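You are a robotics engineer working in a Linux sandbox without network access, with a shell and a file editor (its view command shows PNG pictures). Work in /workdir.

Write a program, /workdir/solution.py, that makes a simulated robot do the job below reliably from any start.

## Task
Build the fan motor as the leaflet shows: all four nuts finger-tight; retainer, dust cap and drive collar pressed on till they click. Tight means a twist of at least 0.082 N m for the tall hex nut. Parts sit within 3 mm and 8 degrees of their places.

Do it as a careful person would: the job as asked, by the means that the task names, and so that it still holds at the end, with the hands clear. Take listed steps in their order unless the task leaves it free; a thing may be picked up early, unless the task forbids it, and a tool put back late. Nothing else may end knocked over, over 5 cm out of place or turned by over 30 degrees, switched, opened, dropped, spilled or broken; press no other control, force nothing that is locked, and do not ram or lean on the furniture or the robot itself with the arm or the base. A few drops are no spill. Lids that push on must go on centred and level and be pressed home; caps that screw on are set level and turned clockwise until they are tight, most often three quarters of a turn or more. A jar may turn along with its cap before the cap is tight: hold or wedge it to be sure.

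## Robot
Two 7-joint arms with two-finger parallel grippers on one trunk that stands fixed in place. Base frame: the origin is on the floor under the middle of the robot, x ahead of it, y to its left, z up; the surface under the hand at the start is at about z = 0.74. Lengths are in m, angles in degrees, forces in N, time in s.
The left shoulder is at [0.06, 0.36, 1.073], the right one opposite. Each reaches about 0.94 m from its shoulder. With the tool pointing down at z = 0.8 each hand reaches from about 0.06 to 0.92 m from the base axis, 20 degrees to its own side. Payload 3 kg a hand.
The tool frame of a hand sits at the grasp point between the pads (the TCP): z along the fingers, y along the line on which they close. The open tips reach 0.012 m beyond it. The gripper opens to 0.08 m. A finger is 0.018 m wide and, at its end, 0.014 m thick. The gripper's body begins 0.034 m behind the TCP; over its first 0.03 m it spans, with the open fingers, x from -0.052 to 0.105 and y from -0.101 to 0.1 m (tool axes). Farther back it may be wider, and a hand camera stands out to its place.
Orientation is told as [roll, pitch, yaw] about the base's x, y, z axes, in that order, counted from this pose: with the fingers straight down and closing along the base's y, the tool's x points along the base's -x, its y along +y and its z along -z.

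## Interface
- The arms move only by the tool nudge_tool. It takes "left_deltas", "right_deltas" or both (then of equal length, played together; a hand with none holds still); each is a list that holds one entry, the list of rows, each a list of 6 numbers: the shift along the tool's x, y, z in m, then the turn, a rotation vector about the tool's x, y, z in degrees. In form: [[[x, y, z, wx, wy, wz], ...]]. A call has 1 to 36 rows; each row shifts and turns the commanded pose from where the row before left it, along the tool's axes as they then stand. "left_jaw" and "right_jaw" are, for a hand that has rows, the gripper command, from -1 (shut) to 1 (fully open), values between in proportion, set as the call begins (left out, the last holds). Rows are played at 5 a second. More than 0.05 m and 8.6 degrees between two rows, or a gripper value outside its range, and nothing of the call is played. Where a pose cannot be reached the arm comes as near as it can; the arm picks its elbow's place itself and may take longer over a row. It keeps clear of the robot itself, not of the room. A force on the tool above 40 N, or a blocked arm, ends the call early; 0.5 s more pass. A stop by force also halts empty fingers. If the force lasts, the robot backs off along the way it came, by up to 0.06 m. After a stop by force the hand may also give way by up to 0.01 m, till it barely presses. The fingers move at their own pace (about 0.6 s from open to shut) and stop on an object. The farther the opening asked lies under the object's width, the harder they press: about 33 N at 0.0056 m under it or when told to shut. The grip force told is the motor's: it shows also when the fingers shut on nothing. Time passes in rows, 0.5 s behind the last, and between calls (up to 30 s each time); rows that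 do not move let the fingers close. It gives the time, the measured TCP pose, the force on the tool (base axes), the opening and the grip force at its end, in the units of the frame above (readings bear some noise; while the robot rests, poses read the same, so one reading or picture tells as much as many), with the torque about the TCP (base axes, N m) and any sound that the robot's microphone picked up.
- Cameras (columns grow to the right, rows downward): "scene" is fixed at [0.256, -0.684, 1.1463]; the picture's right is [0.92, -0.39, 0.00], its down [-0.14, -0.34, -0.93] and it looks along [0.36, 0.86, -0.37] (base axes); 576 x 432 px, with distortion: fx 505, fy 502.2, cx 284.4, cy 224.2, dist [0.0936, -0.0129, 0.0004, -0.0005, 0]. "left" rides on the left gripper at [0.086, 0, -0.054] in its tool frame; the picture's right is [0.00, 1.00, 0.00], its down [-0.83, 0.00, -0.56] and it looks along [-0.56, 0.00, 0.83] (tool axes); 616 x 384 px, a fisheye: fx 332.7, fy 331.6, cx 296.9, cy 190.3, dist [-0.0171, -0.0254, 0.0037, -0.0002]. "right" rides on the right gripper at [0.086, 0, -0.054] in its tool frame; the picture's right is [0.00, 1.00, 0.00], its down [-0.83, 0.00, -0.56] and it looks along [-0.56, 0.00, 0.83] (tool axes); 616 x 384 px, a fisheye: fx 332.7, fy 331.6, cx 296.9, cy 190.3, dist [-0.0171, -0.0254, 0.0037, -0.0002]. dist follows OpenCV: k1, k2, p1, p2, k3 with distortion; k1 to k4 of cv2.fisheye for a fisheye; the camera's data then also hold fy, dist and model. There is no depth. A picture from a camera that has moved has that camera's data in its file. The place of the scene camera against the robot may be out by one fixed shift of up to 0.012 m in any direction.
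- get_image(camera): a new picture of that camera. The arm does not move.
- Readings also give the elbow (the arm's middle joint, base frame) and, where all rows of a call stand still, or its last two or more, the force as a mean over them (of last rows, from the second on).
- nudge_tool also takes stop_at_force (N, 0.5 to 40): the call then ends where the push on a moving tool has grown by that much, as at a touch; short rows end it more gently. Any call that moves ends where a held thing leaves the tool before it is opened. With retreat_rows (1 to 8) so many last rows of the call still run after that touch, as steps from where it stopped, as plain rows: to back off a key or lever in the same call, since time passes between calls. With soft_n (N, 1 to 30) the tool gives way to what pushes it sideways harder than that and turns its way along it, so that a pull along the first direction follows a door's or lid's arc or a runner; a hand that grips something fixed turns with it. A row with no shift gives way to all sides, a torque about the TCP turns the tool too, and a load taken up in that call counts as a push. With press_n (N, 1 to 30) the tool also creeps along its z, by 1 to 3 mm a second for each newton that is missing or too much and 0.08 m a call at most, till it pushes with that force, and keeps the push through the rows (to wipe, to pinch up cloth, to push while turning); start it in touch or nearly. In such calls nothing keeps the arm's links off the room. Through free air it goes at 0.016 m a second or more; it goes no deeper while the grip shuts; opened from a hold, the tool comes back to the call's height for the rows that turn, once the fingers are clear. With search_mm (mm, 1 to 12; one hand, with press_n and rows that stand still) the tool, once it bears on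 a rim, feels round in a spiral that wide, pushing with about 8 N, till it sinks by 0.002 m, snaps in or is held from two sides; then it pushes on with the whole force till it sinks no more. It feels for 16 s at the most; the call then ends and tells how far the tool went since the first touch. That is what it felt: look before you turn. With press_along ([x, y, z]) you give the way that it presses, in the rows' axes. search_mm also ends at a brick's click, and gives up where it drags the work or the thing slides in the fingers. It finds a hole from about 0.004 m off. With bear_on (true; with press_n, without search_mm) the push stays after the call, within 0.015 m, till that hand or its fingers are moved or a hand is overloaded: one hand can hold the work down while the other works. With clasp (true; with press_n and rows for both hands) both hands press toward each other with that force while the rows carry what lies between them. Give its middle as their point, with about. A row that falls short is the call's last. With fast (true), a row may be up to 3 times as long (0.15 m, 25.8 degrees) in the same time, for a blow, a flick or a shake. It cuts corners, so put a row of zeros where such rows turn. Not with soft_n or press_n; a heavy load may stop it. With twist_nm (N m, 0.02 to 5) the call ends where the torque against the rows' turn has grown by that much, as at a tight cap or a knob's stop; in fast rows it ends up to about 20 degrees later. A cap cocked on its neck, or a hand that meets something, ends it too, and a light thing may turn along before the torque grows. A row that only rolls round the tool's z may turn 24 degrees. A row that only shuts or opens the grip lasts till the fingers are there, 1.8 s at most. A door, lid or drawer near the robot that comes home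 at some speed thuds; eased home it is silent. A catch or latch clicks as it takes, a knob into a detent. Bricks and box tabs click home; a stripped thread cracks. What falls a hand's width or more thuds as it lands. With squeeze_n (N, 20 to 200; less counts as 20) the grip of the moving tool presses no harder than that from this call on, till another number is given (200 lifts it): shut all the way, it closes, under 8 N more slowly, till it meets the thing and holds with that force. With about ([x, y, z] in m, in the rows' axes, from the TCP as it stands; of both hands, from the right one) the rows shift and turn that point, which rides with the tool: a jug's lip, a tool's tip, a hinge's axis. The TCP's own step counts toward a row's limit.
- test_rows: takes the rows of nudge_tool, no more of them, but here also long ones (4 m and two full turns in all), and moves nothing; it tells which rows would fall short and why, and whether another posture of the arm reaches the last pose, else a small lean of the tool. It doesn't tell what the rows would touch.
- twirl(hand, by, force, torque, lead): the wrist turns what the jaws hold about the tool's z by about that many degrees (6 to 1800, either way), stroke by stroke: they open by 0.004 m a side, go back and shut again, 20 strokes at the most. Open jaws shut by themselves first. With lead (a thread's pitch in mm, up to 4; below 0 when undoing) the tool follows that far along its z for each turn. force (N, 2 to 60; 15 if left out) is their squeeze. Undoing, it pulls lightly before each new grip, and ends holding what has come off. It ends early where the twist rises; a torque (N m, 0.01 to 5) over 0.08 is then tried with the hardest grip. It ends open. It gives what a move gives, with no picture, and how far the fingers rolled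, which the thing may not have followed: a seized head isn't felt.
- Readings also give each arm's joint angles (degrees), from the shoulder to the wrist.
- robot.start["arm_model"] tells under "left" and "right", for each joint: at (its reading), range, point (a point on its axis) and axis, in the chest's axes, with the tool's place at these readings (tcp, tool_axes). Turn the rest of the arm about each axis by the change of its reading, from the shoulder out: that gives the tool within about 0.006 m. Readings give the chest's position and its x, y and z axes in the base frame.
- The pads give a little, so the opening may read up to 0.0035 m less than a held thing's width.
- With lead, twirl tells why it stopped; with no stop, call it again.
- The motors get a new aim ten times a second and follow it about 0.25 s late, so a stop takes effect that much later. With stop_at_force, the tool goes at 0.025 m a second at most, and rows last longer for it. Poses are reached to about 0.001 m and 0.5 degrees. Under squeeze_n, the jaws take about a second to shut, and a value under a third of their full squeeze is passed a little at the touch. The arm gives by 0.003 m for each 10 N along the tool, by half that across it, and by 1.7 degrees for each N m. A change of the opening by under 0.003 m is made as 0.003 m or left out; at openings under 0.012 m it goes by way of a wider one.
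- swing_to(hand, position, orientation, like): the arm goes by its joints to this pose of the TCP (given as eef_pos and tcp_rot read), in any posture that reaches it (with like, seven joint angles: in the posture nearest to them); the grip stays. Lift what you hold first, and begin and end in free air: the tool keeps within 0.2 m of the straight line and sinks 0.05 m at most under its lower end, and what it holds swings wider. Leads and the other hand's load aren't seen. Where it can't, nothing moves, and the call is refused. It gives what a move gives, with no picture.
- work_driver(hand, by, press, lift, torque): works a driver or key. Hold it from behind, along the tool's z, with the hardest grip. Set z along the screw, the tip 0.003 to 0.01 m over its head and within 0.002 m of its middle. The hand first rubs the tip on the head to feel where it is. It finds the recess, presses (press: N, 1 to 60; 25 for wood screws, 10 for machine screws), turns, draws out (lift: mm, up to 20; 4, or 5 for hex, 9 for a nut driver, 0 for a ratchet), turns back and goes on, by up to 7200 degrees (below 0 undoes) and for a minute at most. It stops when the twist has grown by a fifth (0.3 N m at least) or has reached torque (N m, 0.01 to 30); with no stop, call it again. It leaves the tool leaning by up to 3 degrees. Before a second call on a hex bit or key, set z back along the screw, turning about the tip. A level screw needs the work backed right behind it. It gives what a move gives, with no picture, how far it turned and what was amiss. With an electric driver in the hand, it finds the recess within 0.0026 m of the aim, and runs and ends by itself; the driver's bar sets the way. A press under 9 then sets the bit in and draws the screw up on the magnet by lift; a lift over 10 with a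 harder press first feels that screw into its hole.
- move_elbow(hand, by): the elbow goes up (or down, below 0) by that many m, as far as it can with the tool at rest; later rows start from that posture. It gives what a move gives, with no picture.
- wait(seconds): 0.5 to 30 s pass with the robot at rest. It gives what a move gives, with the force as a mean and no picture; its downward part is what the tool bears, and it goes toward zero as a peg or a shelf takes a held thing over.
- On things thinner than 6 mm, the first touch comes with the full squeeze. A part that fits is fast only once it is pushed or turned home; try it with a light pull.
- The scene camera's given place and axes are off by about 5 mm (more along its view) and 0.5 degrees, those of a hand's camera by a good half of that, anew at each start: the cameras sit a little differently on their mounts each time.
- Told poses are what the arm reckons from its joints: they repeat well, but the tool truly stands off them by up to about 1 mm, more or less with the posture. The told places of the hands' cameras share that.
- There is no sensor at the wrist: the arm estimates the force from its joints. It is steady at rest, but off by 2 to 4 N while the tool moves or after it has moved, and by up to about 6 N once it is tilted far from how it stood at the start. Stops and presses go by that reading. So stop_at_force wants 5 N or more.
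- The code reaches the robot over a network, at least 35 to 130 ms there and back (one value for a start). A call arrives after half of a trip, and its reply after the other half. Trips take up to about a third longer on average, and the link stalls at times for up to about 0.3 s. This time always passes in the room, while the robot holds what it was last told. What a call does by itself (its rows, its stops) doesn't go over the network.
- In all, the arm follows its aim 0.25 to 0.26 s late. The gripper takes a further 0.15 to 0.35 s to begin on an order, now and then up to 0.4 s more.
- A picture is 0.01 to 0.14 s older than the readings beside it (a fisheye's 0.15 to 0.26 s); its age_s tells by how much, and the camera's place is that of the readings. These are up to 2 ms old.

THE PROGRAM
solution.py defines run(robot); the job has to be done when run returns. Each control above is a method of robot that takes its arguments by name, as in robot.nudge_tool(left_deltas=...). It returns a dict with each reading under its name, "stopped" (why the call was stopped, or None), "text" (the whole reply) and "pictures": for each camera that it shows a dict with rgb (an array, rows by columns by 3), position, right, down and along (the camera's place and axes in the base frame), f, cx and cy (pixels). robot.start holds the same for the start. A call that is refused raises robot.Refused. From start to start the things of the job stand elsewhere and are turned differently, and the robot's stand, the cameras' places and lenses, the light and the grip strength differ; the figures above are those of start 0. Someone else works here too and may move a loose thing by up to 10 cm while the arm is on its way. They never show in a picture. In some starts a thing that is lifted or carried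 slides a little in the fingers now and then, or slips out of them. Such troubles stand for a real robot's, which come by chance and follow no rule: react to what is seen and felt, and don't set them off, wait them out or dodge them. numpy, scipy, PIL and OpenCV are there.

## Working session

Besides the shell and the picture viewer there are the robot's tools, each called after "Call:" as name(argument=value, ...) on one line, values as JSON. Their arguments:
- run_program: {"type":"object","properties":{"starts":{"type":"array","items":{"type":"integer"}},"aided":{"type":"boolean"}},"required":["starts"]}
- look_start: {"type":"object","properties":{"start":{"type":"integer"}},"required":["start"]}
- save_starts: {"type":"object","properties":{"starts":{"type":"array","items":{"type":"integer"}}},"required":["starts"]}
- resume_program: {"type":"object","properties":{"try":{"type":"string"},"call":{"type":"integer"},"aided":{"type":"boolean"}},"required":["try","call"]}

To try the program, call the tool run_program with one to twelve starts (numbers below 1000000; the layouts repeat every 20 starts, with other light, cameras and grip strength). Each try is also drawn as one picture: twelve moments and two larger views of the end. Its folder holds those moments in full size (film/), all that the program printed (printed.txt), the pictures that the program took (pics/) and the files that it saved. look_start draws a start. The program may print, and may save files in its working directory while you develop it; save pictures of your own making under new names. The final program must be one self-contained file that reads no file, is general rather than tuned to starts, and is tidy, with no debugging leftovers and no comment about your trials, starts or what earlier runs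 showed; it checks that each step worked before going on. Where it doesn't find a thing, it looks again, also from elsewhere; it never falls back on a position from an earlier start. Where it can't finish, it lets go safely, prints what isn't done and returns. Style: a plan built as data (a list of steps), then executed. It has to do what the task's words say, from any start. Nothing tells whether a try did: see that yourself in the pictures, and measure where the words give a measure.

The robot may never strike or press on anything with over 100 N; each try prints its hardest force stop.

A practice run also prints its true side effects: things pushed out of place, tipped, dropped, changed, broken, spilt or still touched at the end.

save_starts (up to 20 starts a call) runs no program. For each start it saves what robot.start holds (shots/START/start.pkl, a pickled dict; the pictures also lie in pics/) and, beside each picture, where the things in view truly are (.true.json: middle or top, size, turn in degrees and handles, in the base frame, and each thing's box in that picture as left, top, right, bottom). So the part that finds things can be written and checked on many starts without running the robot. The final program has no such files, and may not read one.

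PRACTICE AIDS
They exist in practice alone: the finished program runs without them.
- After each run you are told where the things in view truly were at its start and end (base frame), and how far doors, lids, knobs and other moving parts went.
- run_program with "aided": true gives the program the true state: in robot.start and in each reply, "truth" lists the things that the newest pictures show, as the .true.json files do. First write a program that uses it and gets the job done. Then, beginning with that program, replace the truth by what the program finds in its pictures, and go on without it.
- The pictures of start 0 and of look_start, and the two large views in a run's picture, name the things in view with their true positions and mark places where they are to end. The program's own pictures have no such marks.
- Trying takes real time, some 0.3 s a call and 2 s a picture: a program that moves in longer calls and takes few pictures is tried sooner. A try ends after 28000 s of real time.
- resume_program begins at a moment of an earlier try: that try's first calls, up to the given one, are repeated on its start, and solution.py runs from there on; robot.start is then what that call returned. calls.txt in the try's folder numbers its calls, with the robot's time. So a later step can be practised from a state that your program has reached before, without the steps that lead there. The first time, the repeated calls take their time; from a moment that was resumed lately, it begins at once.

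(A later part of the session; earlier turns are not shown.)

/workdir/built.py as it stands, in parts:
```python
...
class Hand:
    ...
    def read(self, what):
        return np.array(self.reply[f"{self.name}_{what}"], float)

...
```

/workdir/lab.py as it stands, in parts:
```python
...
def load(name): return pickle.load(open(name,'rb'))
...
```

```bash
cd /workdir && cat head.txt build.py; cat src/a_geometry.py src/c_vision.py
```

```text
"""Build the fan motor from the loose parts on the bench, in the order of the leaflet (PLAN).

The hand cameras photograph the mat and are calibrated on the base. Parts are found by fitting their shapes to the
edges in the pictures. For each step a part is fetched (stood up or regrasped if need be), measured in the fingers,
tried gently on its hole, stud or shaft, pressed or screwed home, and inspected before the next step begins.
"""
import glob,re
parts=[]
for f in sorted(glob.glob('/workdir/src/*.py')):
    parts.append(''.join(l for l in open(f) if '#DBG' not in l).strip('\n'))
open('/workdir/built.py','w').write(open('/workdir/head.txt').read()+'\n\n\n'.join(parts)+'\n')
from collections import Counter
from contextlib import suppress
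from dataclasses import dataclass
from functools import cached_property, lru_cache
from itertools import islice, product

import cv2
import numpy as np
from scipy.spatial.transform import Rotation

# ---------------------------------------------------------------- geometry (mm, degrees)

UP = np.array([0.0, 0.0, 1.0])
FINGERS_DOWN = np.diag([-1.0, 1.0, -1.0])


def vec(x=0.0, y=0.0, z=0.0):
    return np.array([x, y, z], float)


def unit(v):
    return v / (np.linalg.norm(v, axis=-1, keepdims=True) + 1e-12)


def turn(x=0.0, y=0.0, z=0.0):
    """The matrix of a rotation vector."""
    return Rotation.from_rotvec([x, y, z], degrees=True).as_matrix()


def rotvec(R):
    return Rotation.from_matrix(R).as_rotvec(degrees=True)


def wrap(angle, period=360.0):
    return (angle + period / 2) % period - period / 2


def heading(v):
    return np.degrees(np.arctan2(v[1], v[0]))


def tool(yaw, lean=0.0):
    """Tool axes with the fingers down; a positive lean lifts the camera's side."""
    return turn(z=yaw) @ turn(y=lean) @ FINGERS_DOWN


class Pose:
    def __init__(self, p=(0, 0, 0), R=None):
        self.p = np.array(p, float)
        self.R = np.eye(3) if R is None else np.array(R, float)

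    def __mul__(self, other):
        return Pose(self.out(other.p), self.R @ other.R)

    def inverse(self):
        return Pose(-self.R.T @ self.p, self.R.T)

    def out(self, points):
        return np.asarray(points, float) @ self.R.T + self.p

    def into(self, points):
        return (np.asarray(points, float) - self.p) @ self.R

    def moved(self, shift):
        return Pose(self.p + shift, self.R)

    @property
    def yaw(self):
        return heading(self.R[:, 1]) - 90

    @property
    def tilt(self):
        return np.degrees(np.arccos(np.clip(self.R[2, 2], -1, 1)))


def circle(radius, count, x=0.0, y=0.0):
    a = np.arange(count) * 2 * np.pi / count
    return np.c_[x + radius * np.cos(a), y + radius * np.sin(a)]


class Prism:
    """A convex outline with round holes, drawn out from z0 to z1.

    `show` names the edges that a camera can rely on: t(op), b(ottom), s(ides), h(oles).
    """

    def __init__(self, outline, z0, z1, holes=(), show="tbsh"):
        self.outline, self.z0, self.z1, self.holes, self.show = np.array(outline, float), z0, z1, holes, show
        along = np.roll(self.outline, -1, 0) - self.outline
        self.normals = unit(np.c_[along[:, 1], -along[:, 0]])
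        self.limits = (self.normals * self.outline).sum(1)
        loops = [(self.outline, z) for key, z in (("t", z1), ("b", z0)) if key in show]
        loops += [(circle(r, 24, x, y), z1) for x, y, r in holes if "h" in show]
        self.rim = [self._sample(*loop) for loop in loops]
        self.corners = np.vstack([np.c_[self.outline, np.full(len(self.outline), z)] for z in (z0, z1)])

    def moved(self, x, y, z, show):
        holes = [(a + x, b + y, r) for a, b, r in self.holes]
        return Prism(self.outline + (x, y), self.z0 + z, self.z1 + z, holes, self.show if show else "")

    @staticmethod
    def _sample(outline, z):
        """Points along a loop, each with its direction."""
        points, directions = [], []
        for before, a, b in zip(np.roll(outline, 1, 0), outline, np.roll(outline, -1, 0)):
            length = np.linalg.norm(b - a)
            if length < 4:
                points.append(a)
                directions.append(b - before)
            else:
                count = int(max(5, length / 3))
                points += [a + (b - a) * (k + 1) / (count + 1) for k in range(count)]
                directions += [b - a] * count
        return np.c_[points, np.full(len(points), z), unit(np.array(directions)), np.zeros(len(points))]

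    def edges(self, eye):
        """Rows of point and direction on the edges, as they lie for a camera at eye."""
        rows = list(self.rim)
        if "s" in self.show:
            middle, spokes = self.outline.mean(0) - eye[:2], self.outline - eye[:2]
            bearing = np.arctan2(middle[0] * spokes[:, 1] - middle[1] * spokes[:, 0], spokes @ middle)
            heights = np.linspace(self.z0, self.z1, int(np.clip((self.z1 - self.z0) / 1.5, 2, 16)) + 2)[1:-1]
            for corner in self.outline if len(self.outline) == 6 else self.outline[[bearing.argmin(), bearing.argmax()]]:
                rows.append(np.array([[*corner, z, 0, 0, 1] for z in heights]))
        return rows

    def blocks(self, points, eye, skin=0.15):
        """Which of the lines from points to eye run through the solid."""
        ray = eye - points
        ray[np.abs(ray) < 1e-9] = 1e-9
        a, b = (self.z0 + skin - points[:, 2]) / ray[:, 2], (self.z1 - skin - points[:, 2]) / ray[:, 2]
        rate = ray[:, :2] @ self.normals.T
        cross = (self.limits - skin - points[:, :2] @ self.normals.T) / np.where(rate == 0, 1e-9, rate)
        enter = np.maximum(np.maximum(np.minimum(a, b), 0), np.where(rate < 0, cross, -1).max(1))
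        leave = np.minimum(np.minimum(np.maximum(a, b), 1), np.where(rate >= 0, cross, 2).min(1))
        hit = leave > enter
        for x, y, r in self.holes:
            ends = [np.hypot(*(points[:, :2] + ray[:, :2] * t[:, None] - (x, y)).T) for t in (enter, leave)]
            hit &= np.maximum(*ends) > r + skin
        return hit


def tube(radius, z0, z1, bore=0.0, at=(0.0, 0.0), show="tbsh"):
    return Prism(circle(radius, 40, *at), z0, z1, [(*at, bore)] if bore else (), show)


def slab(half_x, half_y, corner, z0, z1, holes=(), show="tbsh"):
    arc = np.linspace(0, np.pi / 2, 5)
    outline = [(sx * (half_x - corner) + corner * np.cos(a + k * np.pi / 2),
                sy * (half_y - corner) + corner * np.sin(a + k * np.pi / 2))
               for k, (sx, sy) in enumerate(((1, 1), (-1, 1), (-1, -1), (1, -1))) for a in arc]
    return Prism(outline, z0, z1, holes, show)


def box(x0, x1, y0, y1, z0, z1, show=""):
    (x0, x1), (y0, y1) = sorted((x0, x1)), sorted((y0, y1))
    return Prism([(x1, y1), (x0, y1), (x0, y0), (x1, y0)], z0, z1, show=show)


class Body:
    """Prisms at a pose."""

    def __init__(self, prisms, pose):
        self.prisms, self.pose = prisms, pose

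    @property
    def corners(self):
        return self.pose.out(np.vstack([prism.corners for prism in self.prisms]))

    def hides(self, points, eye, skin=0.15):
        points, eye = self.pose.into(points), self.pose.into(eye)
        hidden = np.zeros(len(points), bool)
        for prism in self.prisms:
            hidden |= prism.blocks(points, eye, skin)
        return hidden

    def edges(self, eye):
        """The points and directions of the edges that the body doesn't hide itself."""
        rows = np.vstack([row for prism in self.prisms for row in prism.edges(self.pose.into(eye))])
        points = self.pose.out(rows[:, :3])
        seen = ~self.hides(points, eye)
        return points[seen], rows[seen, 3:] @ self.pose.R.T
# ---------------------------------------------------------------- pictures, and fitting shapes to them

def disc(radius):
    return cv2.getStructuringElement(cv2.MORPH_ELLIPSE, (2 * int(radius) + 1,) * 2)


class View:
    """A picture of a hand camera, placed by the hand's pose and the camera's mount."""

    def __init__(self, picture, hand):
        self.rgb, self.hand, self.tcp = picture["rgb"], hand, hand.pose
        self.focal = np.array([picture["f"], picture["fy"]], float)
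        self.centre = np.array([picture["cx"], picture["cy"]], float)
        self.dist = np.array(picture["dist"], float)
        self.fingers = Body(finger_shapes(hand.opening), self.tcp)
        self.tones = cv2.GaussianBlur(np.sqrt(self.rgb.astype(np.float32) + 8), (0, 0), 0.7)

    @property
    def camera(self):
        return self.tcp * self.hand.mount

    @property
    def raw_colours(self):
        """Redness, blueness and lightness of each pixel, as logarithms."""
        red, green, blue = np.moveaxis(2 * np.log(self.tones), -1, 0)
        return np.dstack([red - green, blue - green, (red + green + blue) / 3])

    def greenest(self):
        """The raw colour of the greenest tenth of the picture."""
        colours = cv2.blur(self.raw_colours, (9, 9)).reshape(-1, 3)
        return np.median(colours[np.argsort(colours[:, :2].max(1))[:len(colours) // 10]], axis=0)

    @cached_property
    def colours(self):
        """The colours counted from the mat's, which rids them of the camera's cast and exposure."""
        colours, usual = self.raw_colours, self.hand.mat_colour
        mat = np.linalg.norm(colours[..., :2] - usual[:2], axis=-1) < 0.14
        return colours - (np.median(colours[mat], axis=0) if mat.mean() > 0.02 else usual)

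    def project(self, points):
        local = self.camera.into(points)
        radius = np.hypot(local[..., 0], local[..., 1]) + 1e-9
        angle = np.minimum(np.arctan2(radius, local[..., 2]), 1.4)
        bent = angle * np.polyval([*self.dist[::-1], 1], angle ** 2)
        return local[..., :2] * (bent / radius)[..., None] * self.focal + self.centre

    def holds(self, pixels, border=4):
        size = np.array(self.rgb.shape[1::-1])
        inside = ((pixels > border) & (pixels < size - 1 - border)).all(-1)
        return inside & (np.linalg.norm((pixels - self.centre) / self.focal, axis=-1) < 0.93)

    def shows(self, point):
        return self.holds(self.project(point), 25) and not self.fingers.hides(point[None], self.camera.p, -6)[0]

    def cover(self, bodies, margin=0):
        """An image that is 1 where these bodies show."""
        image = np.zeros(self.rgb.shape[:2], np.float32)
        for body in bodies:
            for prism in body.prisms:
                cv2.fillConvexPoly(image, cv2.convexHull(np.int32(np.round(self.project(body.pose.out(prism.corners))))), 1)
        return cv2.dilate(image, disc(margin))

    def outline(self, body, others=()):
        """The body's edge points in sight: in space, in the picture, and their normals there."""
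        eye = self.camera.p
        points, directions = body.edges(eye)
        pixels = self.project(points)
        seen = self.holds(pixels)
        for other in (self.fingers, *others):
            seen &= ~other.hides(points, eye, skin=-0.4)
        along = unit(self.project(points + 0.1 * directions) - pixels)
        return points[seen], pixels[seen], np.c_[-along[:, 1], along[:, 0]][seen]

    def steps(self, pixels, normals):
        """How sharply the colour changes across the normals at these pixels."""
        along = np.stack([-normals[..., 1], normals[..., 0]], -1)
        change = sum(sample(self.tones, pixels + k * along + normals / 2)
                     - sample(self.tones, pixels + k * along - normals / 2) for k in (-1, 0, 1))
        return np.linalg.norm(change, axis=-1) / 3

    def nearest_edges(self, pixels, normals, reach):
        """How far along each normal the likeliest edge lies, and how clear it is (0 to 1)."""
        offsets = np.arange(-reach, reach + 0.01, 0.25)
        steps = self.steps(pixels[:, None] + offsets[:, None] * normals[:, None], normals[:, None])
        left, middle, right = steps[:, :-2], steps[:, 1:-1], steps[:, 2:]
        peaks = middle * ((middle >= left) & (middle >= right))
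        best = np.arange(len(pixels)), (peaks * np.exp(-(offsets[1:-1] / reach) ** 2)).argmax(1)
        fine = (left - right)[best] / np.minimum(2 * (left - 2 * middle + right)[best], -1e-6)
        return offsets[1:-1][best[1]] + 0.25 * np.clip(fine, -1, 1), np.clip((peaks[best] - 0.1) / 0.4, 0, 1)


def sample(image, pixels):
    grid = pixels.reshape(len(pixels), -1, 2).astype(np.float32)
    values = cv2.remap(image, grid[..., 0], grid[..., 1], cv2.INTER_LINEAR, borderMode=cv2.BORDER_REPLICATE)
    return values.reshape(pixels.shape[:-1] + image.shape[2:])


def sweep(views, body, shifts, others=()):
    """Move the body by the one of these shifts that lays its edges best on the pictures' edges."""
    total, count = np.zeros(len(shifts)), 1
    for view in views:
        points, _, normals = view.outline(body, others)
        if len(points):
            every = len(points) // 120 + 1
            points, normals = points[::every], normals[::every]
            pixels = view.project(shifts[:, None] + points)
            steps = view.steps(pixels, normals[None])
            total += (steps / (steps + 0.4)).sum(1)
            count += len(points)
    body.pose = body.pose.moved(shifts[total.argmax()])
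    return total.max() / count


def grid(reach, step, first=(1, 0, 0), second=(0, 1, 0)):
    ticks = np.arange(-round(reach / step), round(reach / step) + 1) * step
    return np.array([a * np.array(first) + b * np.array(second) for a in ticks for b in ticks], float)


def fit(views, body, sigma, others=(), reaches=(4, 3, 2, 1.5), axes=np.eye(3), guess=None, mount=None):
    """Bring the body's edges onto the pictures' edges; give the share of them that is met.

    sigma tells how far the pose may stray from guess: three shifts, then three turns, in `axes`.
    With mount (six such figures), the mount of the views' camera is fitted too.
    """
    guess, hand, share = guess or body.pose, views[0].hand, 0.0
    stiffness = 0.6 / np.r_[sigma, mount if mount else []]
    for reach in reaches:
        slopes, misses, clear = [], [], []
        for view in views:
            points, pixels, normals = view.outline(body, others)
            if not len(points):
                continue
            miss, weight = view.nearest_edges(pixels, normals, reach + 0.25)
            pull = np.stack([((view.project(points + 0.01 * e) - pixels) * normals).sum(1) / 0.01 for e in np.eye(3)], 1)
            columns = [pull @ axes, np.radians(np.cross(points - body.pose.p, pull)) @ axes]
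            if mount:
                columns += [-pull @ view.tcp.R, -np.radians(np.cross(points - view.camera.p, pull)) @ view.tcp.R]
            slopes.append(np.hstack(columns))
            misses.append(miss)
            clear.append(weight)
        if not slopes:
            return 0.0
        slopes, misses, clear = np.vstack(slopes), np.concatenate(misses), np.concatenate(clear)
        strayed = np.r_[(body.pose.p - guess.p) @ axes, rotvec(body.pose.R @ guess.R.T) @ axes]
        if mount:
            strayed = np.r_[strayed, hand.mount.p - hand.told_mount.p, rotvec(hand.mount.R @ hand.told_mount.R.T)]
        step = np.zeros(len(strayed))
        for _ in range(8):
            weighted = slopes.T * (clear / (1 + ((misses - slopes @ step) / (reach / 3)) ** 2))
            step = np.linalg.solve(weighted @ slopes + np.diag(stiffness ** 2), weighted @ misses - stiffness ** 2 * strayed)
        body.pose = Pose(body.pose.p + axes @ step[:3], turn(*axes @ step[3:6]) @ body.pose.R)
        if mount:
            hand.mount = Pose(hand.mount.p + step[6:9], turn(*step[9:]) @ hand.mount.R)
        share = float(np.mean(np.minimum(2 * clear, 1) * (np.abs(misses - slopes @ step) < 0.8)))
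    return share
```

```bash
cd /workdir && python build.py && cp built.py solution.py && rm -rf src_037 && cp -r src src_037 && cat > names.py <<'E'
import dis,builtins,importlib.util,types
spec=importlib.util.spec_from_file_location('s','/workdir/solution.py'); m=importlib.util.module_from_spec(spec); import sys; sys.modules['s']=m; spec.loader.exec_module(m)
code=compile(open('/workdir/solution.py').read(),'s','exec')
bad=set(); used=set()
def scan(c):
    for i in dis.get_instructions(c):
        if i.opname in('LOAD_GLOBAL','LOAD_NAME','LOAD_ATTR','LOAD_METHOD'): used.add(i.argval)
        if i.opname=='LOAD_GLOBAL' and not hasattr(m,i.argval) and not hasattr(builtins,i.argval): bad.add((c.co_name,i.argval))
    for k in c.co_consts:
        if isinstance(k,types.CodeType): scan(k)
scan(code); print('undefined',bad)
names=[n for n in vars(m) if not n.startswith('__')]+[n for c in vars(m).values() if isinstance(c,type) and c.__module__=='s' for n in vars(c) if not n.startswith('__')]
print('unused',[n for n in names if n not in used])
E
python names.py; wc solution.py; ls resume.txt hook.py; (time python t30.py) 2>&1 | tail -24 | cut -c1-260
```

```text
undefined set()
unused ['run']
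 1669 10015 84529 solution.py
0 True 0 []
0 False 0 []
2 True 0 []
2 False 6 [('r', [82.0, -25.0], 70.8, [-0.0, -3.0, 13.0], 28.0), ('r', [82.0, -25.0], 71.2, [-1.0, -9.0, 9.0], 28.0), ('r', [82.0, -25.0], 73.9, [0.0, 3.0, 16.0], 28.0)]
on motor nut [(0.83, [-29.0, -65.0, 6.0], 90), (0.76, [-29.0, -65.0, 6.0], 90), (0.73, [-29.0, -65.0, 6.0], 90), (0, [1.0, -11.0, 78.0], 90)]
50.33000588417053
motor 0.83 [586.13 -52.89 748.03] 0.02
on motor nut [(0.51, [7.0, 8.0, 55.0], 90), (0.36, [11.0, 2.0, 55.0], 90), (0.26, [-21.0, -39.0, 11.0], 0), (np.float64(0.24), [-18.0, -40.0, 11.0], 0)]
62 on motor spacer [(np.float64(0.23), [13.0, 6.0, 56.0], 90), (0, [-23.0, 42.0, 12.0], 90), (0, [-24.0, 34.0, 12.0], 90)]
41 on motor bush []
1 on motor washer []
2 on motor felt ring []
8 on motor retainer []
8 on motor cap []
1 on motor collar []
4 on motor sleeve [(0.8, [-19.0, -41.0, 14.0], 0), (0.78, [-19.0, -41.0, 14.0], 0), (np.float64(0.16), [21.0, 15.0, 66.0], 90), (0, [-23.0, 41.0, 11.0], 90)]
38 0 True 0 []
0 False 7 [('r', [80.0, -25.0], 2.3, [-2.0, -9.0, 11.0], 25.8), ('r', [90.0, -25.0], 2.3, [0.0, -9.0, 11.0], 25.8), ('r', [80.0, -30.0], 3.8, [-2.0, -10.0, 11.0], 25.8)]
2 True 0 []
2 False 7 [('r', [80.0, -25.0], 2.3, [-2.0, -9.0, 11.0], 25.8), ('r', [90.0, -25.0], 2.3, [0.0, -9.0, 11.0], 25.8), ('r', [80.0, -30.0], 3.8, [-2.0, -10.0, 11.0], 25.8)]

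real	3m51.441s
user	3m44.020s
sys	0m2.929sls: cannot access 'resume.txt': No such file or directory
ls: cannot access 'hook.py': No such file or directory
```

Call:
run_program(starts=[80,81,82,83,84,85,86,87,88,89,90,91], aided=false)

```text
start 80: the program ran to its end; ended at 2454 s after 1360 calls; force stops 0; side effects: none; picture: runs/037_start80/film.png
truly, at the start (base frame, m): bronze bush middle [0.531, 0.106, 0.755], turned -109.0 degrees; felt ring middle [0.57, 0.469, 0.752], turned 71.0 degrees; bronze bush middle [0.652, -0.132, 0.755], turned -32.0 degrees; felt ring middle [0.536, 0.0, 0.752], turned -35.0 degrees; wound stator middle [0.479, 0.18, 0.765], turned 153.0 degrees; motor rotor middle [0.742, 0.182, 0.801], turned 45.0 degrees; thrust washer middle [0.497, 0.4, 0.757], turned -90.0 degrees; shaft spacer middle [0.642, 0.199, 0.755], turned -176.0 degrees; front end bell middle [0.627, -0.05, 0.762], turned -90.0 degrees; stud sleeve middle [0.673, 0.007, 0.757], turned -103.0 degrees; stud sleeve middle [0.428, 0.006, 0.757], turned -77.0 degrees; stud sleeve middle [0.567, -0.216, 0.757], turned 98.0 degrees; stud sleeve middle [0.702, 0.105, 0.757], turned -39.0 degrees; bush retainer middle [0.585, 0.312, 0.753], turned 135.0 degrees; tall hex nut middle [0.599, -0.249, 0.754], turned -146.0 degrees; tall hex nut middle [0.533, -0.19, 0.754], turned 160.0 degrees
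truly, at the end (base frame, m): wound stator middle [0.634, 0.102, 0.781], turned 174.0 degrees; motor rotor middle [0.634, 0.101, 0.806], turned 39.0 degrees; thrust washer middle [0.634, 0.102, 0.792], turned -97.0 degrees; shaft spacer middle [0.634, 0.101, 0.801], turned -114.0 degrees; front end bell middle [0.634, 0.102, 0.815], turned -96.0 degrees; stud sleeve middle [0.654, 0.076, 0.799], turned -82.0 degrees; stud sleeve middle [0.614, 0.126, 0.799], turned 93.0 degrees; stud sleeve middle [0.609, 0.081, 0.799], turned -43.0 degrees; tall hex nut middle [0.614, 0.126, 0.82], turned -8.0 degrees; tall hex nut middle [0.609, 0.081, 0.82], turned -157.0 degrees; tall hex nut middle [0.655, 0.076, 0.82], turned 50.0 degrees; tall hex nut middle [0.66, 0.122, 0.82], turned 24.0 degrees; dust cap middle [0.634, 0.102, 0.825], turned -113.0 degrees; drive collar middle [0.634, 0.101, 0.836], turned 145.0 degrees; purple plug middle [0.693, 0.591, 0.746], turned 90.0 degrees; red plug middle [0.693, 0.633, 0.746], turned 90.0 degrees
The motor is built.

start 81: the program ran to its end; ended at 2324 s after 1345 calls; force stops 0; side effects: none; picture: runs/037_start81/film.png
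truly, at the start (base frame, m): bronze bush middle [0.404, -0.082, 0.755], turned -1.0 degrees; felt ring middle [0.646, 0.008, 0.752], turned -106.0 degrees; bronze bush middle [0.373, -0.263, 0.755], turned 131.0 degrees; felt ring middle [0.663, -0.165, 0.752], turned -55.0 degrees; wound stator middle [0.636, 0.074, 0.765], turned -176.0 degrees; motor rotor middle [0.488, 0.168, 0.801], turned -170.0 degrees; thrust washer middle [0.397, 0.35, 0.757], turned -90.0 degrees; shaft spacer middle [0.509, 0.364, 0.755], turned 45.0 degrees; front end bell middle [0.527, -0.1, 0.762], turned -90.0 degrees; stud sleeve middle [0.584, 0.195, 0.757], turned -94.0 degrees; stud sleeve middle [0.601, -0.083, 0.757], turned -144.0 degrees; stud sleeve middle [0.367, -0.075, 0.757], turned -118.0 degrees; stud sleeve middle [0.419, 0.0, 0.757], turned -117.0 degrees; bush retainer middle [0.562, 0.349, 0.753], turned -97.0 degrees; tall hex nut middle [0.552, -0.29, 0.754], turned -139.0 degrees; tall hex nut middle [0.49, -0.016, 0.754], turned 3.0 degrees
truly, at the end (base frame, m): wound stator middle [0.534, 0.049, 0.781], turned -4.0 degrees; motor rotor middle [0.534, 0.05, 0.806], turned -172.0 degrees; thrust washer middle [0.534, 0.05, 0.792], turned -93.0 degrees; shaft spacer middle [0.534, 0.05, 0.801], turned 42.0 degrees; front end bell middle [0.534, 0.05, 0.815], turned -94.0 degrees; stud sleeve middle [0.555, 0.025, 0.799], turned -99.0 degrees; stud sleeve middle [0.51, 0.028, 0.799], turned -149.0 degrees; stud sleeve middle [0.512, 0.074, 0.799], turned -120.0 degrees; stud sleeve middle [0.558, 0.071, 0.799], turned -120.0 degrees; tall hex nut middle [0.51, 0.028, 0.82], turned -96.0 degrees; tall hex nut middle [0.559, 0.071, 0.82], turned 23.0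 degrees; tall hex nut middle [0.556, 0.025, 0.82], turned -11.0 degrees; tall hex nut middle [0.513, 0.074, 0.82], turned 52.0 degrees; dust cap middle [0.534, 0.05, 0.825], turned -123.0 degrees; drive collar middle [0.534, 0.05, 0.836], turned -23.0 degrees; purple plug middle [0.593, 0.541, 0.746], turned 90.0 degrees
The motor is built.

start 82: the program ran to its end; ended at 3184 s after 1783 calls; force stops 0; side effects: none; picture: runs/037_start82/film.png
truly, at the start (base frame, m): bronze bush middle [0.789, -0.034, 0.755], turned -96.0 degrees; felt ring middle [0.514, 0.035, 0.752], turned -98.0 degrees; bronze bush middle [0.597, -0.133, 0.755], turned 33.0 degrees; felt ring middle [0.568, -0.447, 0.749], turned -73.0 degrees; wound stator middle [0.8, -0.211, 0.765], turned 140.0 degrees; motor rotor middle [0.889, 0.072, 0.753], turned 85.0 degrees; thrust washer middle [0.547, 0.25, 0.757], turned -90.0 degrees; shaft spacer middle [0.693, 0.335, 0.755], turned -144.0 degrees; front end bell middle [0.677, -0.2, 0.762], turned -90.0 degrees; stud sleeve middle [0.795, -0.089, 0.757], turned -52.0 degrees; stud sleeve middle [0.805, -0.281, 0.757], turned -158.0 degrees; stud sleeve middle [0.729, -0.247, 0.757], turned 16.0 degrees; stud sleeve middle [0.763, -0.409, 0.757], turned 12.0 degrees; bush retainer middle [0.756, 0.013, 0.753], turned -131.0 degrees; tall hex nut middle [0.657, -0.427, 0.754], turned -109.0 degrees; tall hex nut middle [0.57, -0.345, 0.754], turned 31.0 degrees
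truly, at the end (base frame, m): bronze bush middle [0.685, -0.052, 0.821], turned -91.0 degrees; wound stator middle [0.685, -0.053, 0.781], turned 178.0 degrees; motor rotor middle [0.685, -0.053, 0.806], turned 133.0 degrees; thrust washer middle [0.685, -0.053, 0.792], turned -91.0 degrees; shaft spacer middle [0.686, -0.053, 0.801], turned -150.0 degrees; front end bell middle [0.684, -0.052, 0.815], turned -92.0 degrees; stud sleeve middle [0.708, -0.03, 0.799], turned -65.0 degrees; stud sleeve middle [0.707, -0.076, 0.799], turned -159.0 degrees; stud sleeve middle [0.662, -0.075, 0.799], turned 23.0 degrees; stud sleeve middle [0.663, -0.029, 0.799], turned 12.0 degrees; tall hex nut middle [0.663, -0.029, 0.82], turned -126.0 degrees; tall hex nut middle [0.707, -0.076, 0.82], turned -10.0 degrees; tall hex nut middle [0.661, -0.075, 0.82], turned -153.0 degrees; tall hex nut middle [0.709, -0.03, 0.82], turned 24.0 degrees; dust cap middle [0.684, -0.052, 0.825], turned 43.0 degrees; drive collar middle [0.685, -0.052, 0.836], turned 74.0 degrees
The motor is built.

start 83: the program ran to its end; ended at 2885 s after 1635 calls; force stops 0; side effects: none; picture: runs/037_start83/film.png
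truly, at the start (base frame, m): bronze bush middle [0.531, 0.345, 0.755], turned -117.0 degrees; felt ring middle [0.782, 0.357, 0.752], turned -28.0 degrees; bronze bush middle [0.624, 0.33, 0.755], turned -102.0 degrees; felt ring middle [0.699, -0.105, 0.752], turned -1.0 degrees; wound stator middle [0.806, 0.232, 0.765], turned -155.0 degrees; motor rotor middle [0.801, 0.098, 0.801], turned 44.0 degrees; thrust washer middle [0.547, 0.45, 0.757], turned -90.0 degrees; shaft spacer middle [0.463, 0.436, 0.746], turned -95.0 degrees; front end bell middle [0.677, 0.0, 0.762], turned -90.0 degrees; stud sleeve middle [0.841, 0.169, 0.749], turned -65.0 degrees; stud sleeve middle [0.754, 0.116, 0.757], turned 31.0 degrees; stud sleeve middle [0.799, -0.022, 0.757], turned 122.0 degrees; stud sleeve middle [0.609, -0.215, 0.757], turned -137.0 degrees; bush retainer middle [0.709, 0.338, 0.753], turned 165.0 degrees; tall hex nut middle [0.584, -0.118, 0.754], turned -31.0 degrees; tall hex nut middle [0.841, -0.058, 0.746], turned 37.0 degrees
truly, at the end (base frame, m): wound stator middle [0.69, 0.149, 0.781], turned 180.0 degrees; motor rotor middle [0.69, 0.149, 0.806], turned 44.0 degrees; shaft spacer middle [0.69, 0.149, 0.801], turned -72.0 degrees; front end bell middle [0.689, 0.149, 0.815], turned -90.0 degrees; stud sleeve middle [0.667, 0.126, 0.799], turned -43.0 degrees; stud sleeve middle [0.712, 0.126, 0.799], turned 123.0 degrees; stud sleeve middle [0.667, 0.172, 0.799], turned -137.0 degrees; tall hex nut middle [0.667, 0.126, 0.82], turned 21.0 degrees; tall hex nut middle [0.667, 0.172, 0.82], turned -9.0 degrees; tall hex nut middle [0.713, 0.172, 0.82], turned -160.0 degrees; tall hex nut middle [0.713, 0.126, 0.82], turned -14.0 degrees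; dust cap middle [0.689, 0.149, 0.825], turned -127.0 degrees; drive collar middle [0.69, 0.149, 0.836], turned 76.0 degrees; purple plug middle [0.743, 0.641, 0.746], turned 90.0 degrees; red plug middle [0.743, 0.683, 0.746], turned 90.0 degrees
The motor is built.

start 84: the program ran to its end; ended at 2604 s after 1491 calls; force stops 0; side effects: none; picture: runs/037_start84/film.png
truly, at the start (base frame, m): bronze bush middle [0.715, 0.059, 0.755], turned 165.0 degrees; felt ring middle [0.576, 0.226, 0.752], turned -106.0 degrees; bronze bush middle [0.495, 0.129, 0.755], turned -167.0 degrees; felt ring middle [0.452, -0.001, 0.752], turned 138.0 degrees; wound stator middle [0.488, -0.135, 0.765], turned 1.0 degrees; motor rotor middle [0.772, 0.05, 0.801], turned -29.0 degrees; thrust washer middle [0.497, 0.3, 0.757], turned -90.0 degrees; shaft spacer middle [0.58, 0.032, 0.755], turned -108.0 degrees; front end bell middle [0.627, -0.15, 0.762], turned -90.0 degrees; stud sleeve middle [0.552, 0.166, 0.757], turned -129.0 degrees; stud sleeve middle [0.791, -0.066, 0.749], turned 65.0 degrees; stud sleeve middle [0.621, -0.388, 0.757], turned -142.0 degrees; stud sleeve middle [0.706, -0.016, 0.757], turned -2.0 degrees; bush retainer middle [0.483, 0.082, 0.753], turned -39.0 degrees; tall hex nut middle [0.617, -0.208, 0.754], turned -79.0 degrees; tall hex nut middle [0.76, -0.01, 0.754], turned 18.0 degrees
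truly, at the end (base frame, m): felt ring middle [0.634, 0.002, 0.822], turned -100.0 degrees; bronze bush middle [0.634, 0.002, 0.821], turned -166.0 degrees; wound stator middle [0.634, 0.002, 0.781], turned 3.0 degrees; motor rotor middle [0.635, 0.002, 0.806], turned -27.0 degrees; shaft spacer middle [0.635, 0.002, 0.801], turned -107.0 degrees; front end bell middle [0.634, 0.002, 0.815], turned 3.0 degrees; stud sleeve middle [0.613, -0.022, 0.799], turned -125.0 degrees; stud sleeve middle [0.658, -0.02, 0.799], turned 69.0 degrees; stud sleeve middle [0.61, 0.024, 0.799], turned -140.0 degrees; stud sleeve middle [0.656, 0.026, 0.799], turned 0.0 degrees; tall hex nut middle [0.659, -0.02, 0.82], turned -126.0 degrees; tall hex nut middle [0.656, 0.026, 0.82], turned 151.0 degrees; tall hex nut middle [0.613, -0.022, 0.82], turned 31.0 degrees; tall hex nut middle [0.61, 0.024, 0.82], turned -121.0 degrees; dust cap middle [0.634, 0.002, 0.825], turned -154.0 degrees; drive collar middle [0.635, 0.002, 0.836], turned 148.0 degrees
The motor is built.

start 85: the simulator could not run this start; take another

start 86: the simulator could not run this start; take another

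start 87: the simulator could not run this start; take another

start 88: the simulator could not run this start; take another

start 89: the simulator could not run this start; take another

start 90: the program ran to its end; ended at 2410 s after 1351 calls; force stops 0; side effects: none; picture: runs/037_start90/film.png
truly, at the start (base frame, m): bronze bush middle [0.741, 0.07, 0.755], turned 72.0 degrees; felt ring middle [0.759, 0.197, 0.752], turned 92.0 degrees; bronze bush middle [0.698, 0.16, 0.755], turned 121.0 degrees; felt ring middle [0.466, 0.109, 0.752], turned 27.0 degrees; wound stator middle [0.741, 0.257, 0.765], turned -103.0 degrees; motor rotor middle [0.508, 0.516, 0.801], turned -120.0 degrees; thrust washer middle [0.497, 0.45, 0.757], turned -90.0 degrees; shaft spacer middle [0.542, 0.229, 0.755], turned 112.0 degrees; front end bell middle [0.627, 0.0, 0.762], turned -90.0 degrees; stud sleeve middle [0.784, 0.158, 0.749], turned -131.0 degrees; stud sleeve middle [0.772, -0.184, 0.757], turned 73.0 degrees; stud sleeve middle [0.584, -0.216, 0.757], turned 45.0 degrees; stud sleeve middle [0.679, -0.106, 0.757], turned -117.0 degrees; bush retainer middle [0.694, 0.349, 0.753], turned 40.0 degrees; tall hex nut middle [0.481, 0.17, 0.754], turned 160.0 degrees; tall hex nut middle [0.644, -0.054, 0.754], turned 51.0 degrees
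truly, at the end (base frame, m): bronze bush middle [0.637, 0.15, 0.821], turned 113.0 degrees; felt ring middle [0.637, 0.15, 0.822], turned 26.0 degrees; wound stator middle [0.637, 0.15, 0.781], turned -90.0 degrees; motor rotor middle [0.637, 0.15, 0.806], turned -120.0 degrees; shaft spacer middle [0.637, 0.15, 0.801], turned 113.0 degrees; front end bell middle [0.637, 0.15, 0.815], turned -180.0 degrees; stud sleeve middle [0.66, 0.127, 0.799], turned 72.0 degrees; stud sleeve middle [0.614, 0.173, 0.799], turned 45.0 degrees; stud sleeve middle [0.615, 0.127, 0.799], turned -114.0 degrees; tall hex nut middle [0.66, 0.173, 0.82], turned -159.0 degrees; tall hex nut middle [0.614, 0.127, 0.82], turned 86.0 degrees; tall hex nut middle [0.66, 0.127, 0.82], turned 50.0 degrees; tall hex nut middle [0.614, 0.173, 0.82], turned -10.0 degrees; dust cap middle [0.637, 0.15, 0.825], turned 37.0 degrees; drive collar middle [0.637, 0.15, 0.836], turned 42.0 degrees; purple plug middle [0.693, 0.641, 0.746], turned 90.0 degrees
The motor is built.

start 91: the program ran to its end; ended at 2486 s after 1419 calls; force stops 0; side effects: none; picture: runs/037_start91/film.png
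truly, at the start (base frame, m): bronze bush middle [0.75, 0.044, 0.755], turned -38.0 degrees; felt ring middle [0.438, 0.16, 0.752], turned 46.0 degrees; bronze bush middle [0.545, 0.009, 0.755], turned 132.0 degrees; felt ring middle [0.444, 0.224, 0.752], turned -80.0 degrees; wound stator middle [0.554, 0.293, 0.765], turned -134.0 degrees; motor rotor middle [0.622, 0.552, 0.793], turned 52.0 degrees; thrust washer middle [0.497, 0.45, 0.757], turned -90.0 degrees; shaft spacer middle [0.529, 0.224, 0.755], turned 133.0 degrees; front end bell middle [0.627, 0.0, 0.762], turned -90.0 degrees; stud sleeve middle [0.748, 0.14, 0.757], turned -23.0 degrees; stud sleeve middle [0.509, -0.016, 0.757], turned 99.0 degrees; stud sleeve middle [0.71, 0.092, 0.757], turned 66.0 degrees; stud sleeve middle [0.537, 0.104, 0.757], turned -10.0 degrees; bush retainer middle [0.603, 0.468, 0.753], turned -88.0 degrees; tall hex nut middle [0.416, -0.204, 0.746], turned 92.0 degrees; tall hex nut middle [0.612, -0.187, 0.754], turned -4.0 degrees
truly, at the end (base frame, m): bronze bush middle [0.633, 0.15, 0.821], turned 128.0 degrees; felt ring middle [0.633, 0.15, 0.822], turned -75.0 degrees; wound stator middle [0.632, 0.149, 0.781], turned -92.0 degrees; motor rotor middle [0.633, 0.15, 0.806], turned 48.0 degrees; thrust washer middle [0.633, 0.15, 0.792], turned -92.0 degrees; shaft spacer middle [0.633, 0.15, 0.801], turned 131.0 degrees; front end bell middle [0.633, 0.15, 0.815], turned -92.0 degrees; stud sleeve middle [0.609, 0.128, 0.799], turned -55.0 degrees; stud sleeve middle [0.611, 0.174, 0.799], turned 98.0 degrees; stud sleeve middle [0.656, 0.172, 0.799], turned 64.0 degrees; stud sleeve middle [0.654, 0.126, 0.799], turned -13.0 degrees; tall hex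 nut middle [0.61, 0.174, 0.82], turned -68.0 degrees; tall hex nut middle [0.609, 0.128, 0.82], turned 16.0 degrees; tall hex nut middle [0.655, 0.126, 0.82], turned 49.0 degrees; tall hex nut middle [0.656, 0.172, 0.82], turned 81.0 degrees; dust cap middle [0.633, 0.15, 0.825], turned 157.0 degrees
The motor is built.
```

```bash
cd /workdir && cmp solution.py built.py && diff -rq src src_037; ls -d runs/037*; df -h /workdir /tmp | cat; free -m; du -sh runs; for d in runs/037_start*; do echo $d: $(cat $d/printed.txt 2>/dev/null); done; ps aux --sort=-%cpu | head -5
```

```text
runs/037_start80
runs/037_start81
runs/037_start82
runs/037_start83
runs/037_start84
runs/037_start85
runs/037_start86
runs/037_start87
runs/037_start88
runs/037_start89
runs/037_start90
runs/037_start91
Filesystem      Size  Used Avail Use% Mounted on
/dev/vda        252G   14G   68G  18% /
/dev/vda        252G   14G   68G  18% /
               total        used        free      shared  buff/cache   available
Mem:            3984         294        3763          13         101        3690
Swap:              0           0           0
12G	runs
runs/037_start80: The motor is built.
runs/037_start81: The motor is built.
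runs/037_start82: The motor is built.
runs/037_start83: The motor is built.
runs/037_start84: The motor is built.
runs/037_start85:
runs/037_start86:
runs/037_start87:
runs/037_start88:
runs/037_start89:
runs/037_start90: The motor is built.
runs/037_start91: The motor is built.
USER       PID %CPU %MEM    VSZ   RSS TTY      STAT START   TIME COMMAND
root     13904  0.4  0.0      0     0 ?        I    03:13   0:38 [kdamond.0]
root         1  0.4  0.3  66332 14324 ?        S<Ll Jan01   9:36 /process_api --firecracker-init --addr 0.0.0.0:2024 --max-ws-buffer-size 32768 --block-local-connections --log-vsock-port 5002 --control-vsock-port 5001 --listen-vsock-port 2024 --tcp-readiness-only --auth-required
root        51  0.0  0.0      0     0 ?        S    Jan01   1:03 [kswapd0]
```

View /workdir/runs/037_start91/film.png

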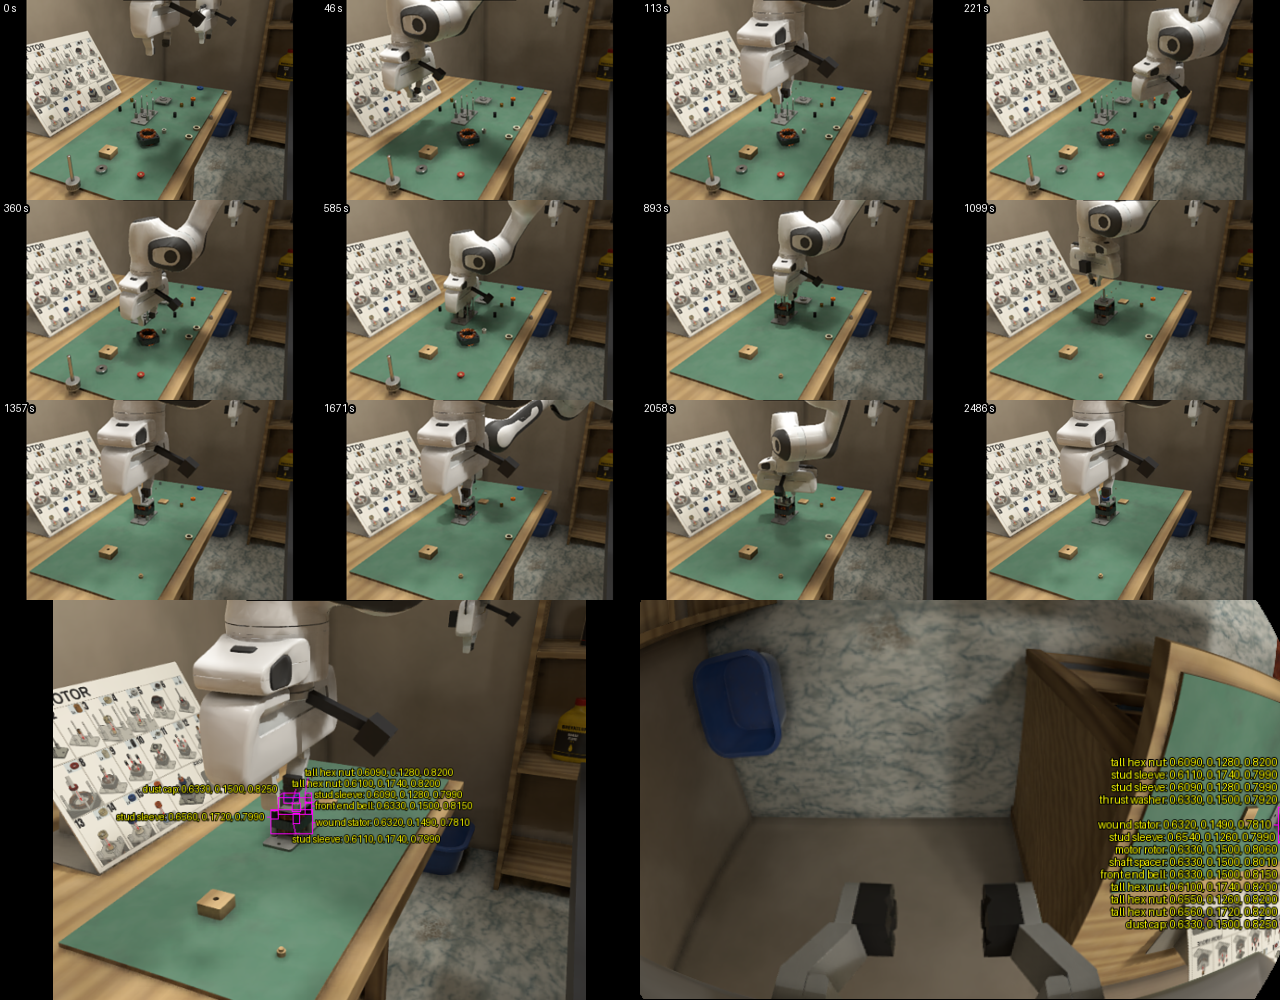

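```bash
cd /workdir && for s in 91 90 80; do echo == $s; tail -n 14 runs/037_start$s/calls.txt | cut -c1-220; done; ls runs/037_start91 runs/037_start91/film runs/037_start85; ls -t runs/037_start91/pics | head -4
```

```text
== 91
1406 2463.8 s nudge_tool
1407 2465.5 s nudge_tool
1408 2467.2 s nudge_tool
1409 2468.9 s nudge_tool
1410 2470.6 s nudge_tool
1411 2472.6 s nudge_tool
1412 2474.7 s nudge_tool
1413 2474.9 s get_image
1414 2476.1 s nudge_tool
1415 2477.4 s nudge_tool
1416 2478.3 s nudge_tool
1417 2483.6 s nudge_tool
1418 2484.9 s nudge_tool
1419 2486.3 s nudge_tool
== 90
1338 2385.9 s nudge_tool
1339 2387.7 s nudge_tool
1340 2389.4 s nudge_tool
1341 2391.3 s nudge_tool
1342 2393.3 s nudge_tool
1343 2395.4 s nudge_tool
1344 2397.7 s nudge_tool
1345 2397.9 s get_image
1346 2399.2 s nudge_tool
1347 2400.5 s nudge_tool
1348 2401.5 s nudge_tool
1349 2406.8 s nudge_tool
1350 2408.2 s nudge_tool
1351 2409.7 s nudge_tool
== 80
1347 2431.0 s nudge_tool
1348 2432.8 s nudge_tool
1349 2434.5 s nudge_tool
1350 2436.2 s nudge_tool
1351 2438.0 s nudge_tool
1352 2440.1 s nudge_tool
1353 2442.3 s nudge_tool
1354 2442.5 s get_image
1355 2443.7 s nudge_tool
1356 2445.0 s nudge_tool
1357 2446.0 s nudge_tool
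1358 2450.9 s nudge_tool
1359 2452.3 s nudge_tool
1360 2453.6 s nudge_tool
runs/037_start85:
pics
printed.txt
solution.py

runs/037_start91:
calls.txt
film
film.png
pics
printed.txt
solution.py

runs/037_start91/film:
00_0s.png
01_46s.png
02_113s.png
03_221s.png
04_360s.png
05_585s.png
06_893s.png
07_1099s.png
08_1357s.png
09_1671s.png
10_2058s.png
11_2486s.png
000_left.json
000_left.png
000_right.json
000_right.png
```

```bash
cd /workdir && cat > t33.py <<'E'
import json,numpy as np,cv2
d='runs/037_start91/'
j=json.load(open(d+'pics/000_scene.json')); print({k:j[k] for k in('position','along')})
R=np.array([j['right'],j['down'],j['along']]); im=cv2.imread(d+'film/11_2486s.png'); print(im.shape)
for name,p in(('left home TCP',(.46,.5,1.003)),('left home palm',(.46,.5,1.04)),('right home',(.46,-.5,1.003)),('motor',(.633,.15,.82))):
    q=R@(np.array(p)-j['position']); u=(q[:2]/q[2]*j['f']+(j['cx'],j['cy'])); print(name,u.round(),'range',round(q[2],2))
    cv2.drawMarker(im,tuple(int(v) for v in u*im.shape[1]/(2*j['cx'])*2*j['cx']/576),(0,0,255),cv2.MARKER_CROSS,14,1)
last=sorted(__import__('glob').glob(d+'pics/*.png'),key=lambda f:int(f.split('/')[-1].split('_')[0]))[-1]; print(last)
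b=cv2.imread(last); h=600
cv2.imwrite('x.png',np.hstack([cv2.resize(a,(int(a.shape[1]*h/a.shape[0]),h),interpolation=cv2.INTER_CUBIC) for a in(im,b)]))
E
python t33.py
```

```text
{'position': [0.223, 0.9413, 1.2092], 'along': [0.384, -0.8267, -0.4113]}
(400, 640, 3)
left home TCP [253. 205.] range 0.54
left home palm [252. 167.] range 0.53
right home [453.  56.] range 1.37
motor [261. 217.] range 0.97
runs/037_start91/pics/1480_right.png
```

View /workdir/x.png

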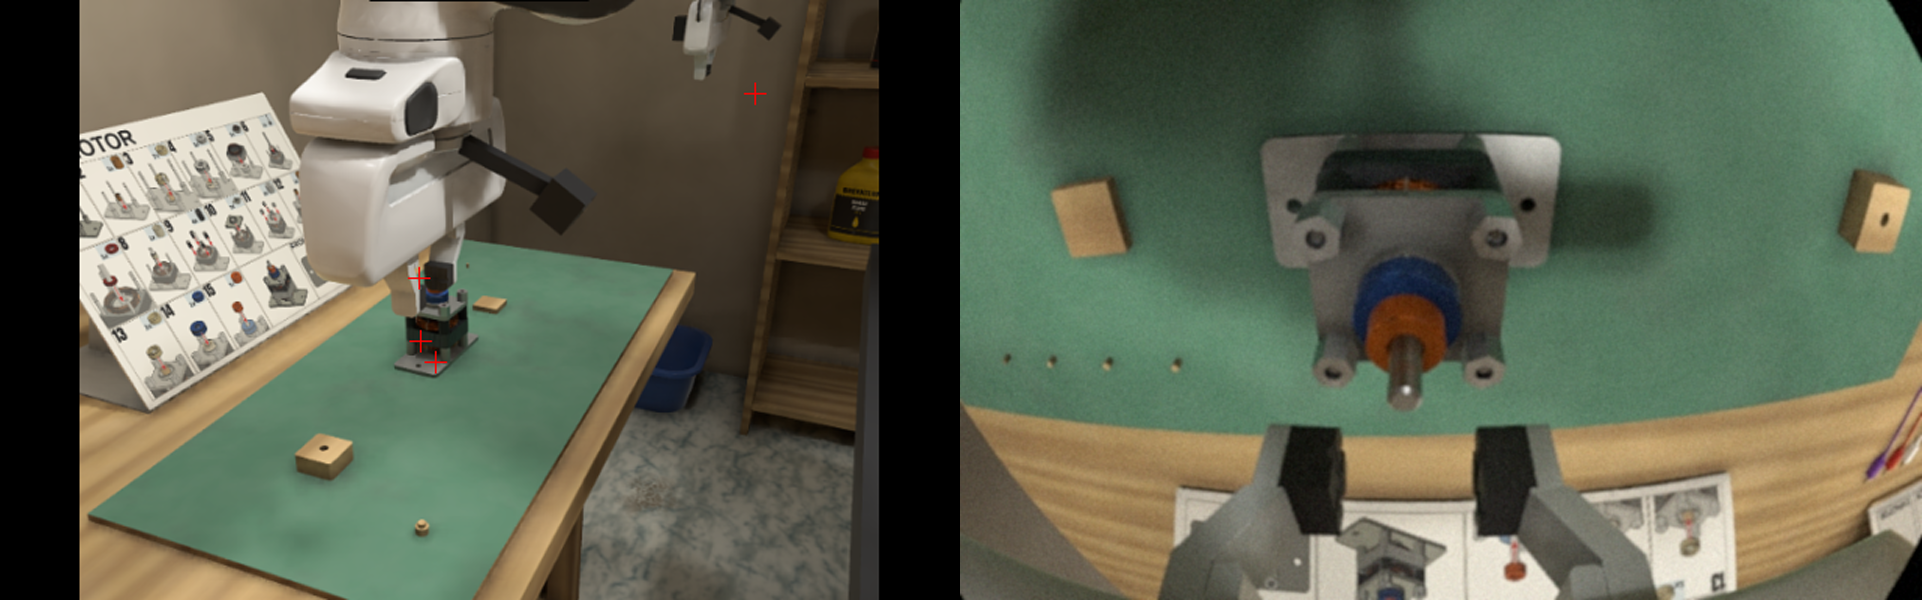

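```bash
cd /workdir && for s in 85 86 87 88 89; do echo $s $(ls runs/037_start$s/pics | wc -l) $(ls runs/037_start$s/pics | sort -n | tail -1) $(stat -c %y runs/037_start$s/pics | cut -c12-19); done; for s in 80 81 82 83 84 90 91; do echo $s $(stat -c %y runs/037_start$s/calls.txt | cut -c12-19); done
```

```text
85 80 156_right.png 03:02:40
86 92 194_left.png 03:03:42
87 86 169_left.png 03:03:18
88 86 173_right.png 03:03:08
89 80 149_right.png 03:01:34
80 00:00:00
81 00:00:00
82 00:00:00
83 00:00:00
84 00:00:00
90 00:00:00
91 00:00:00
```

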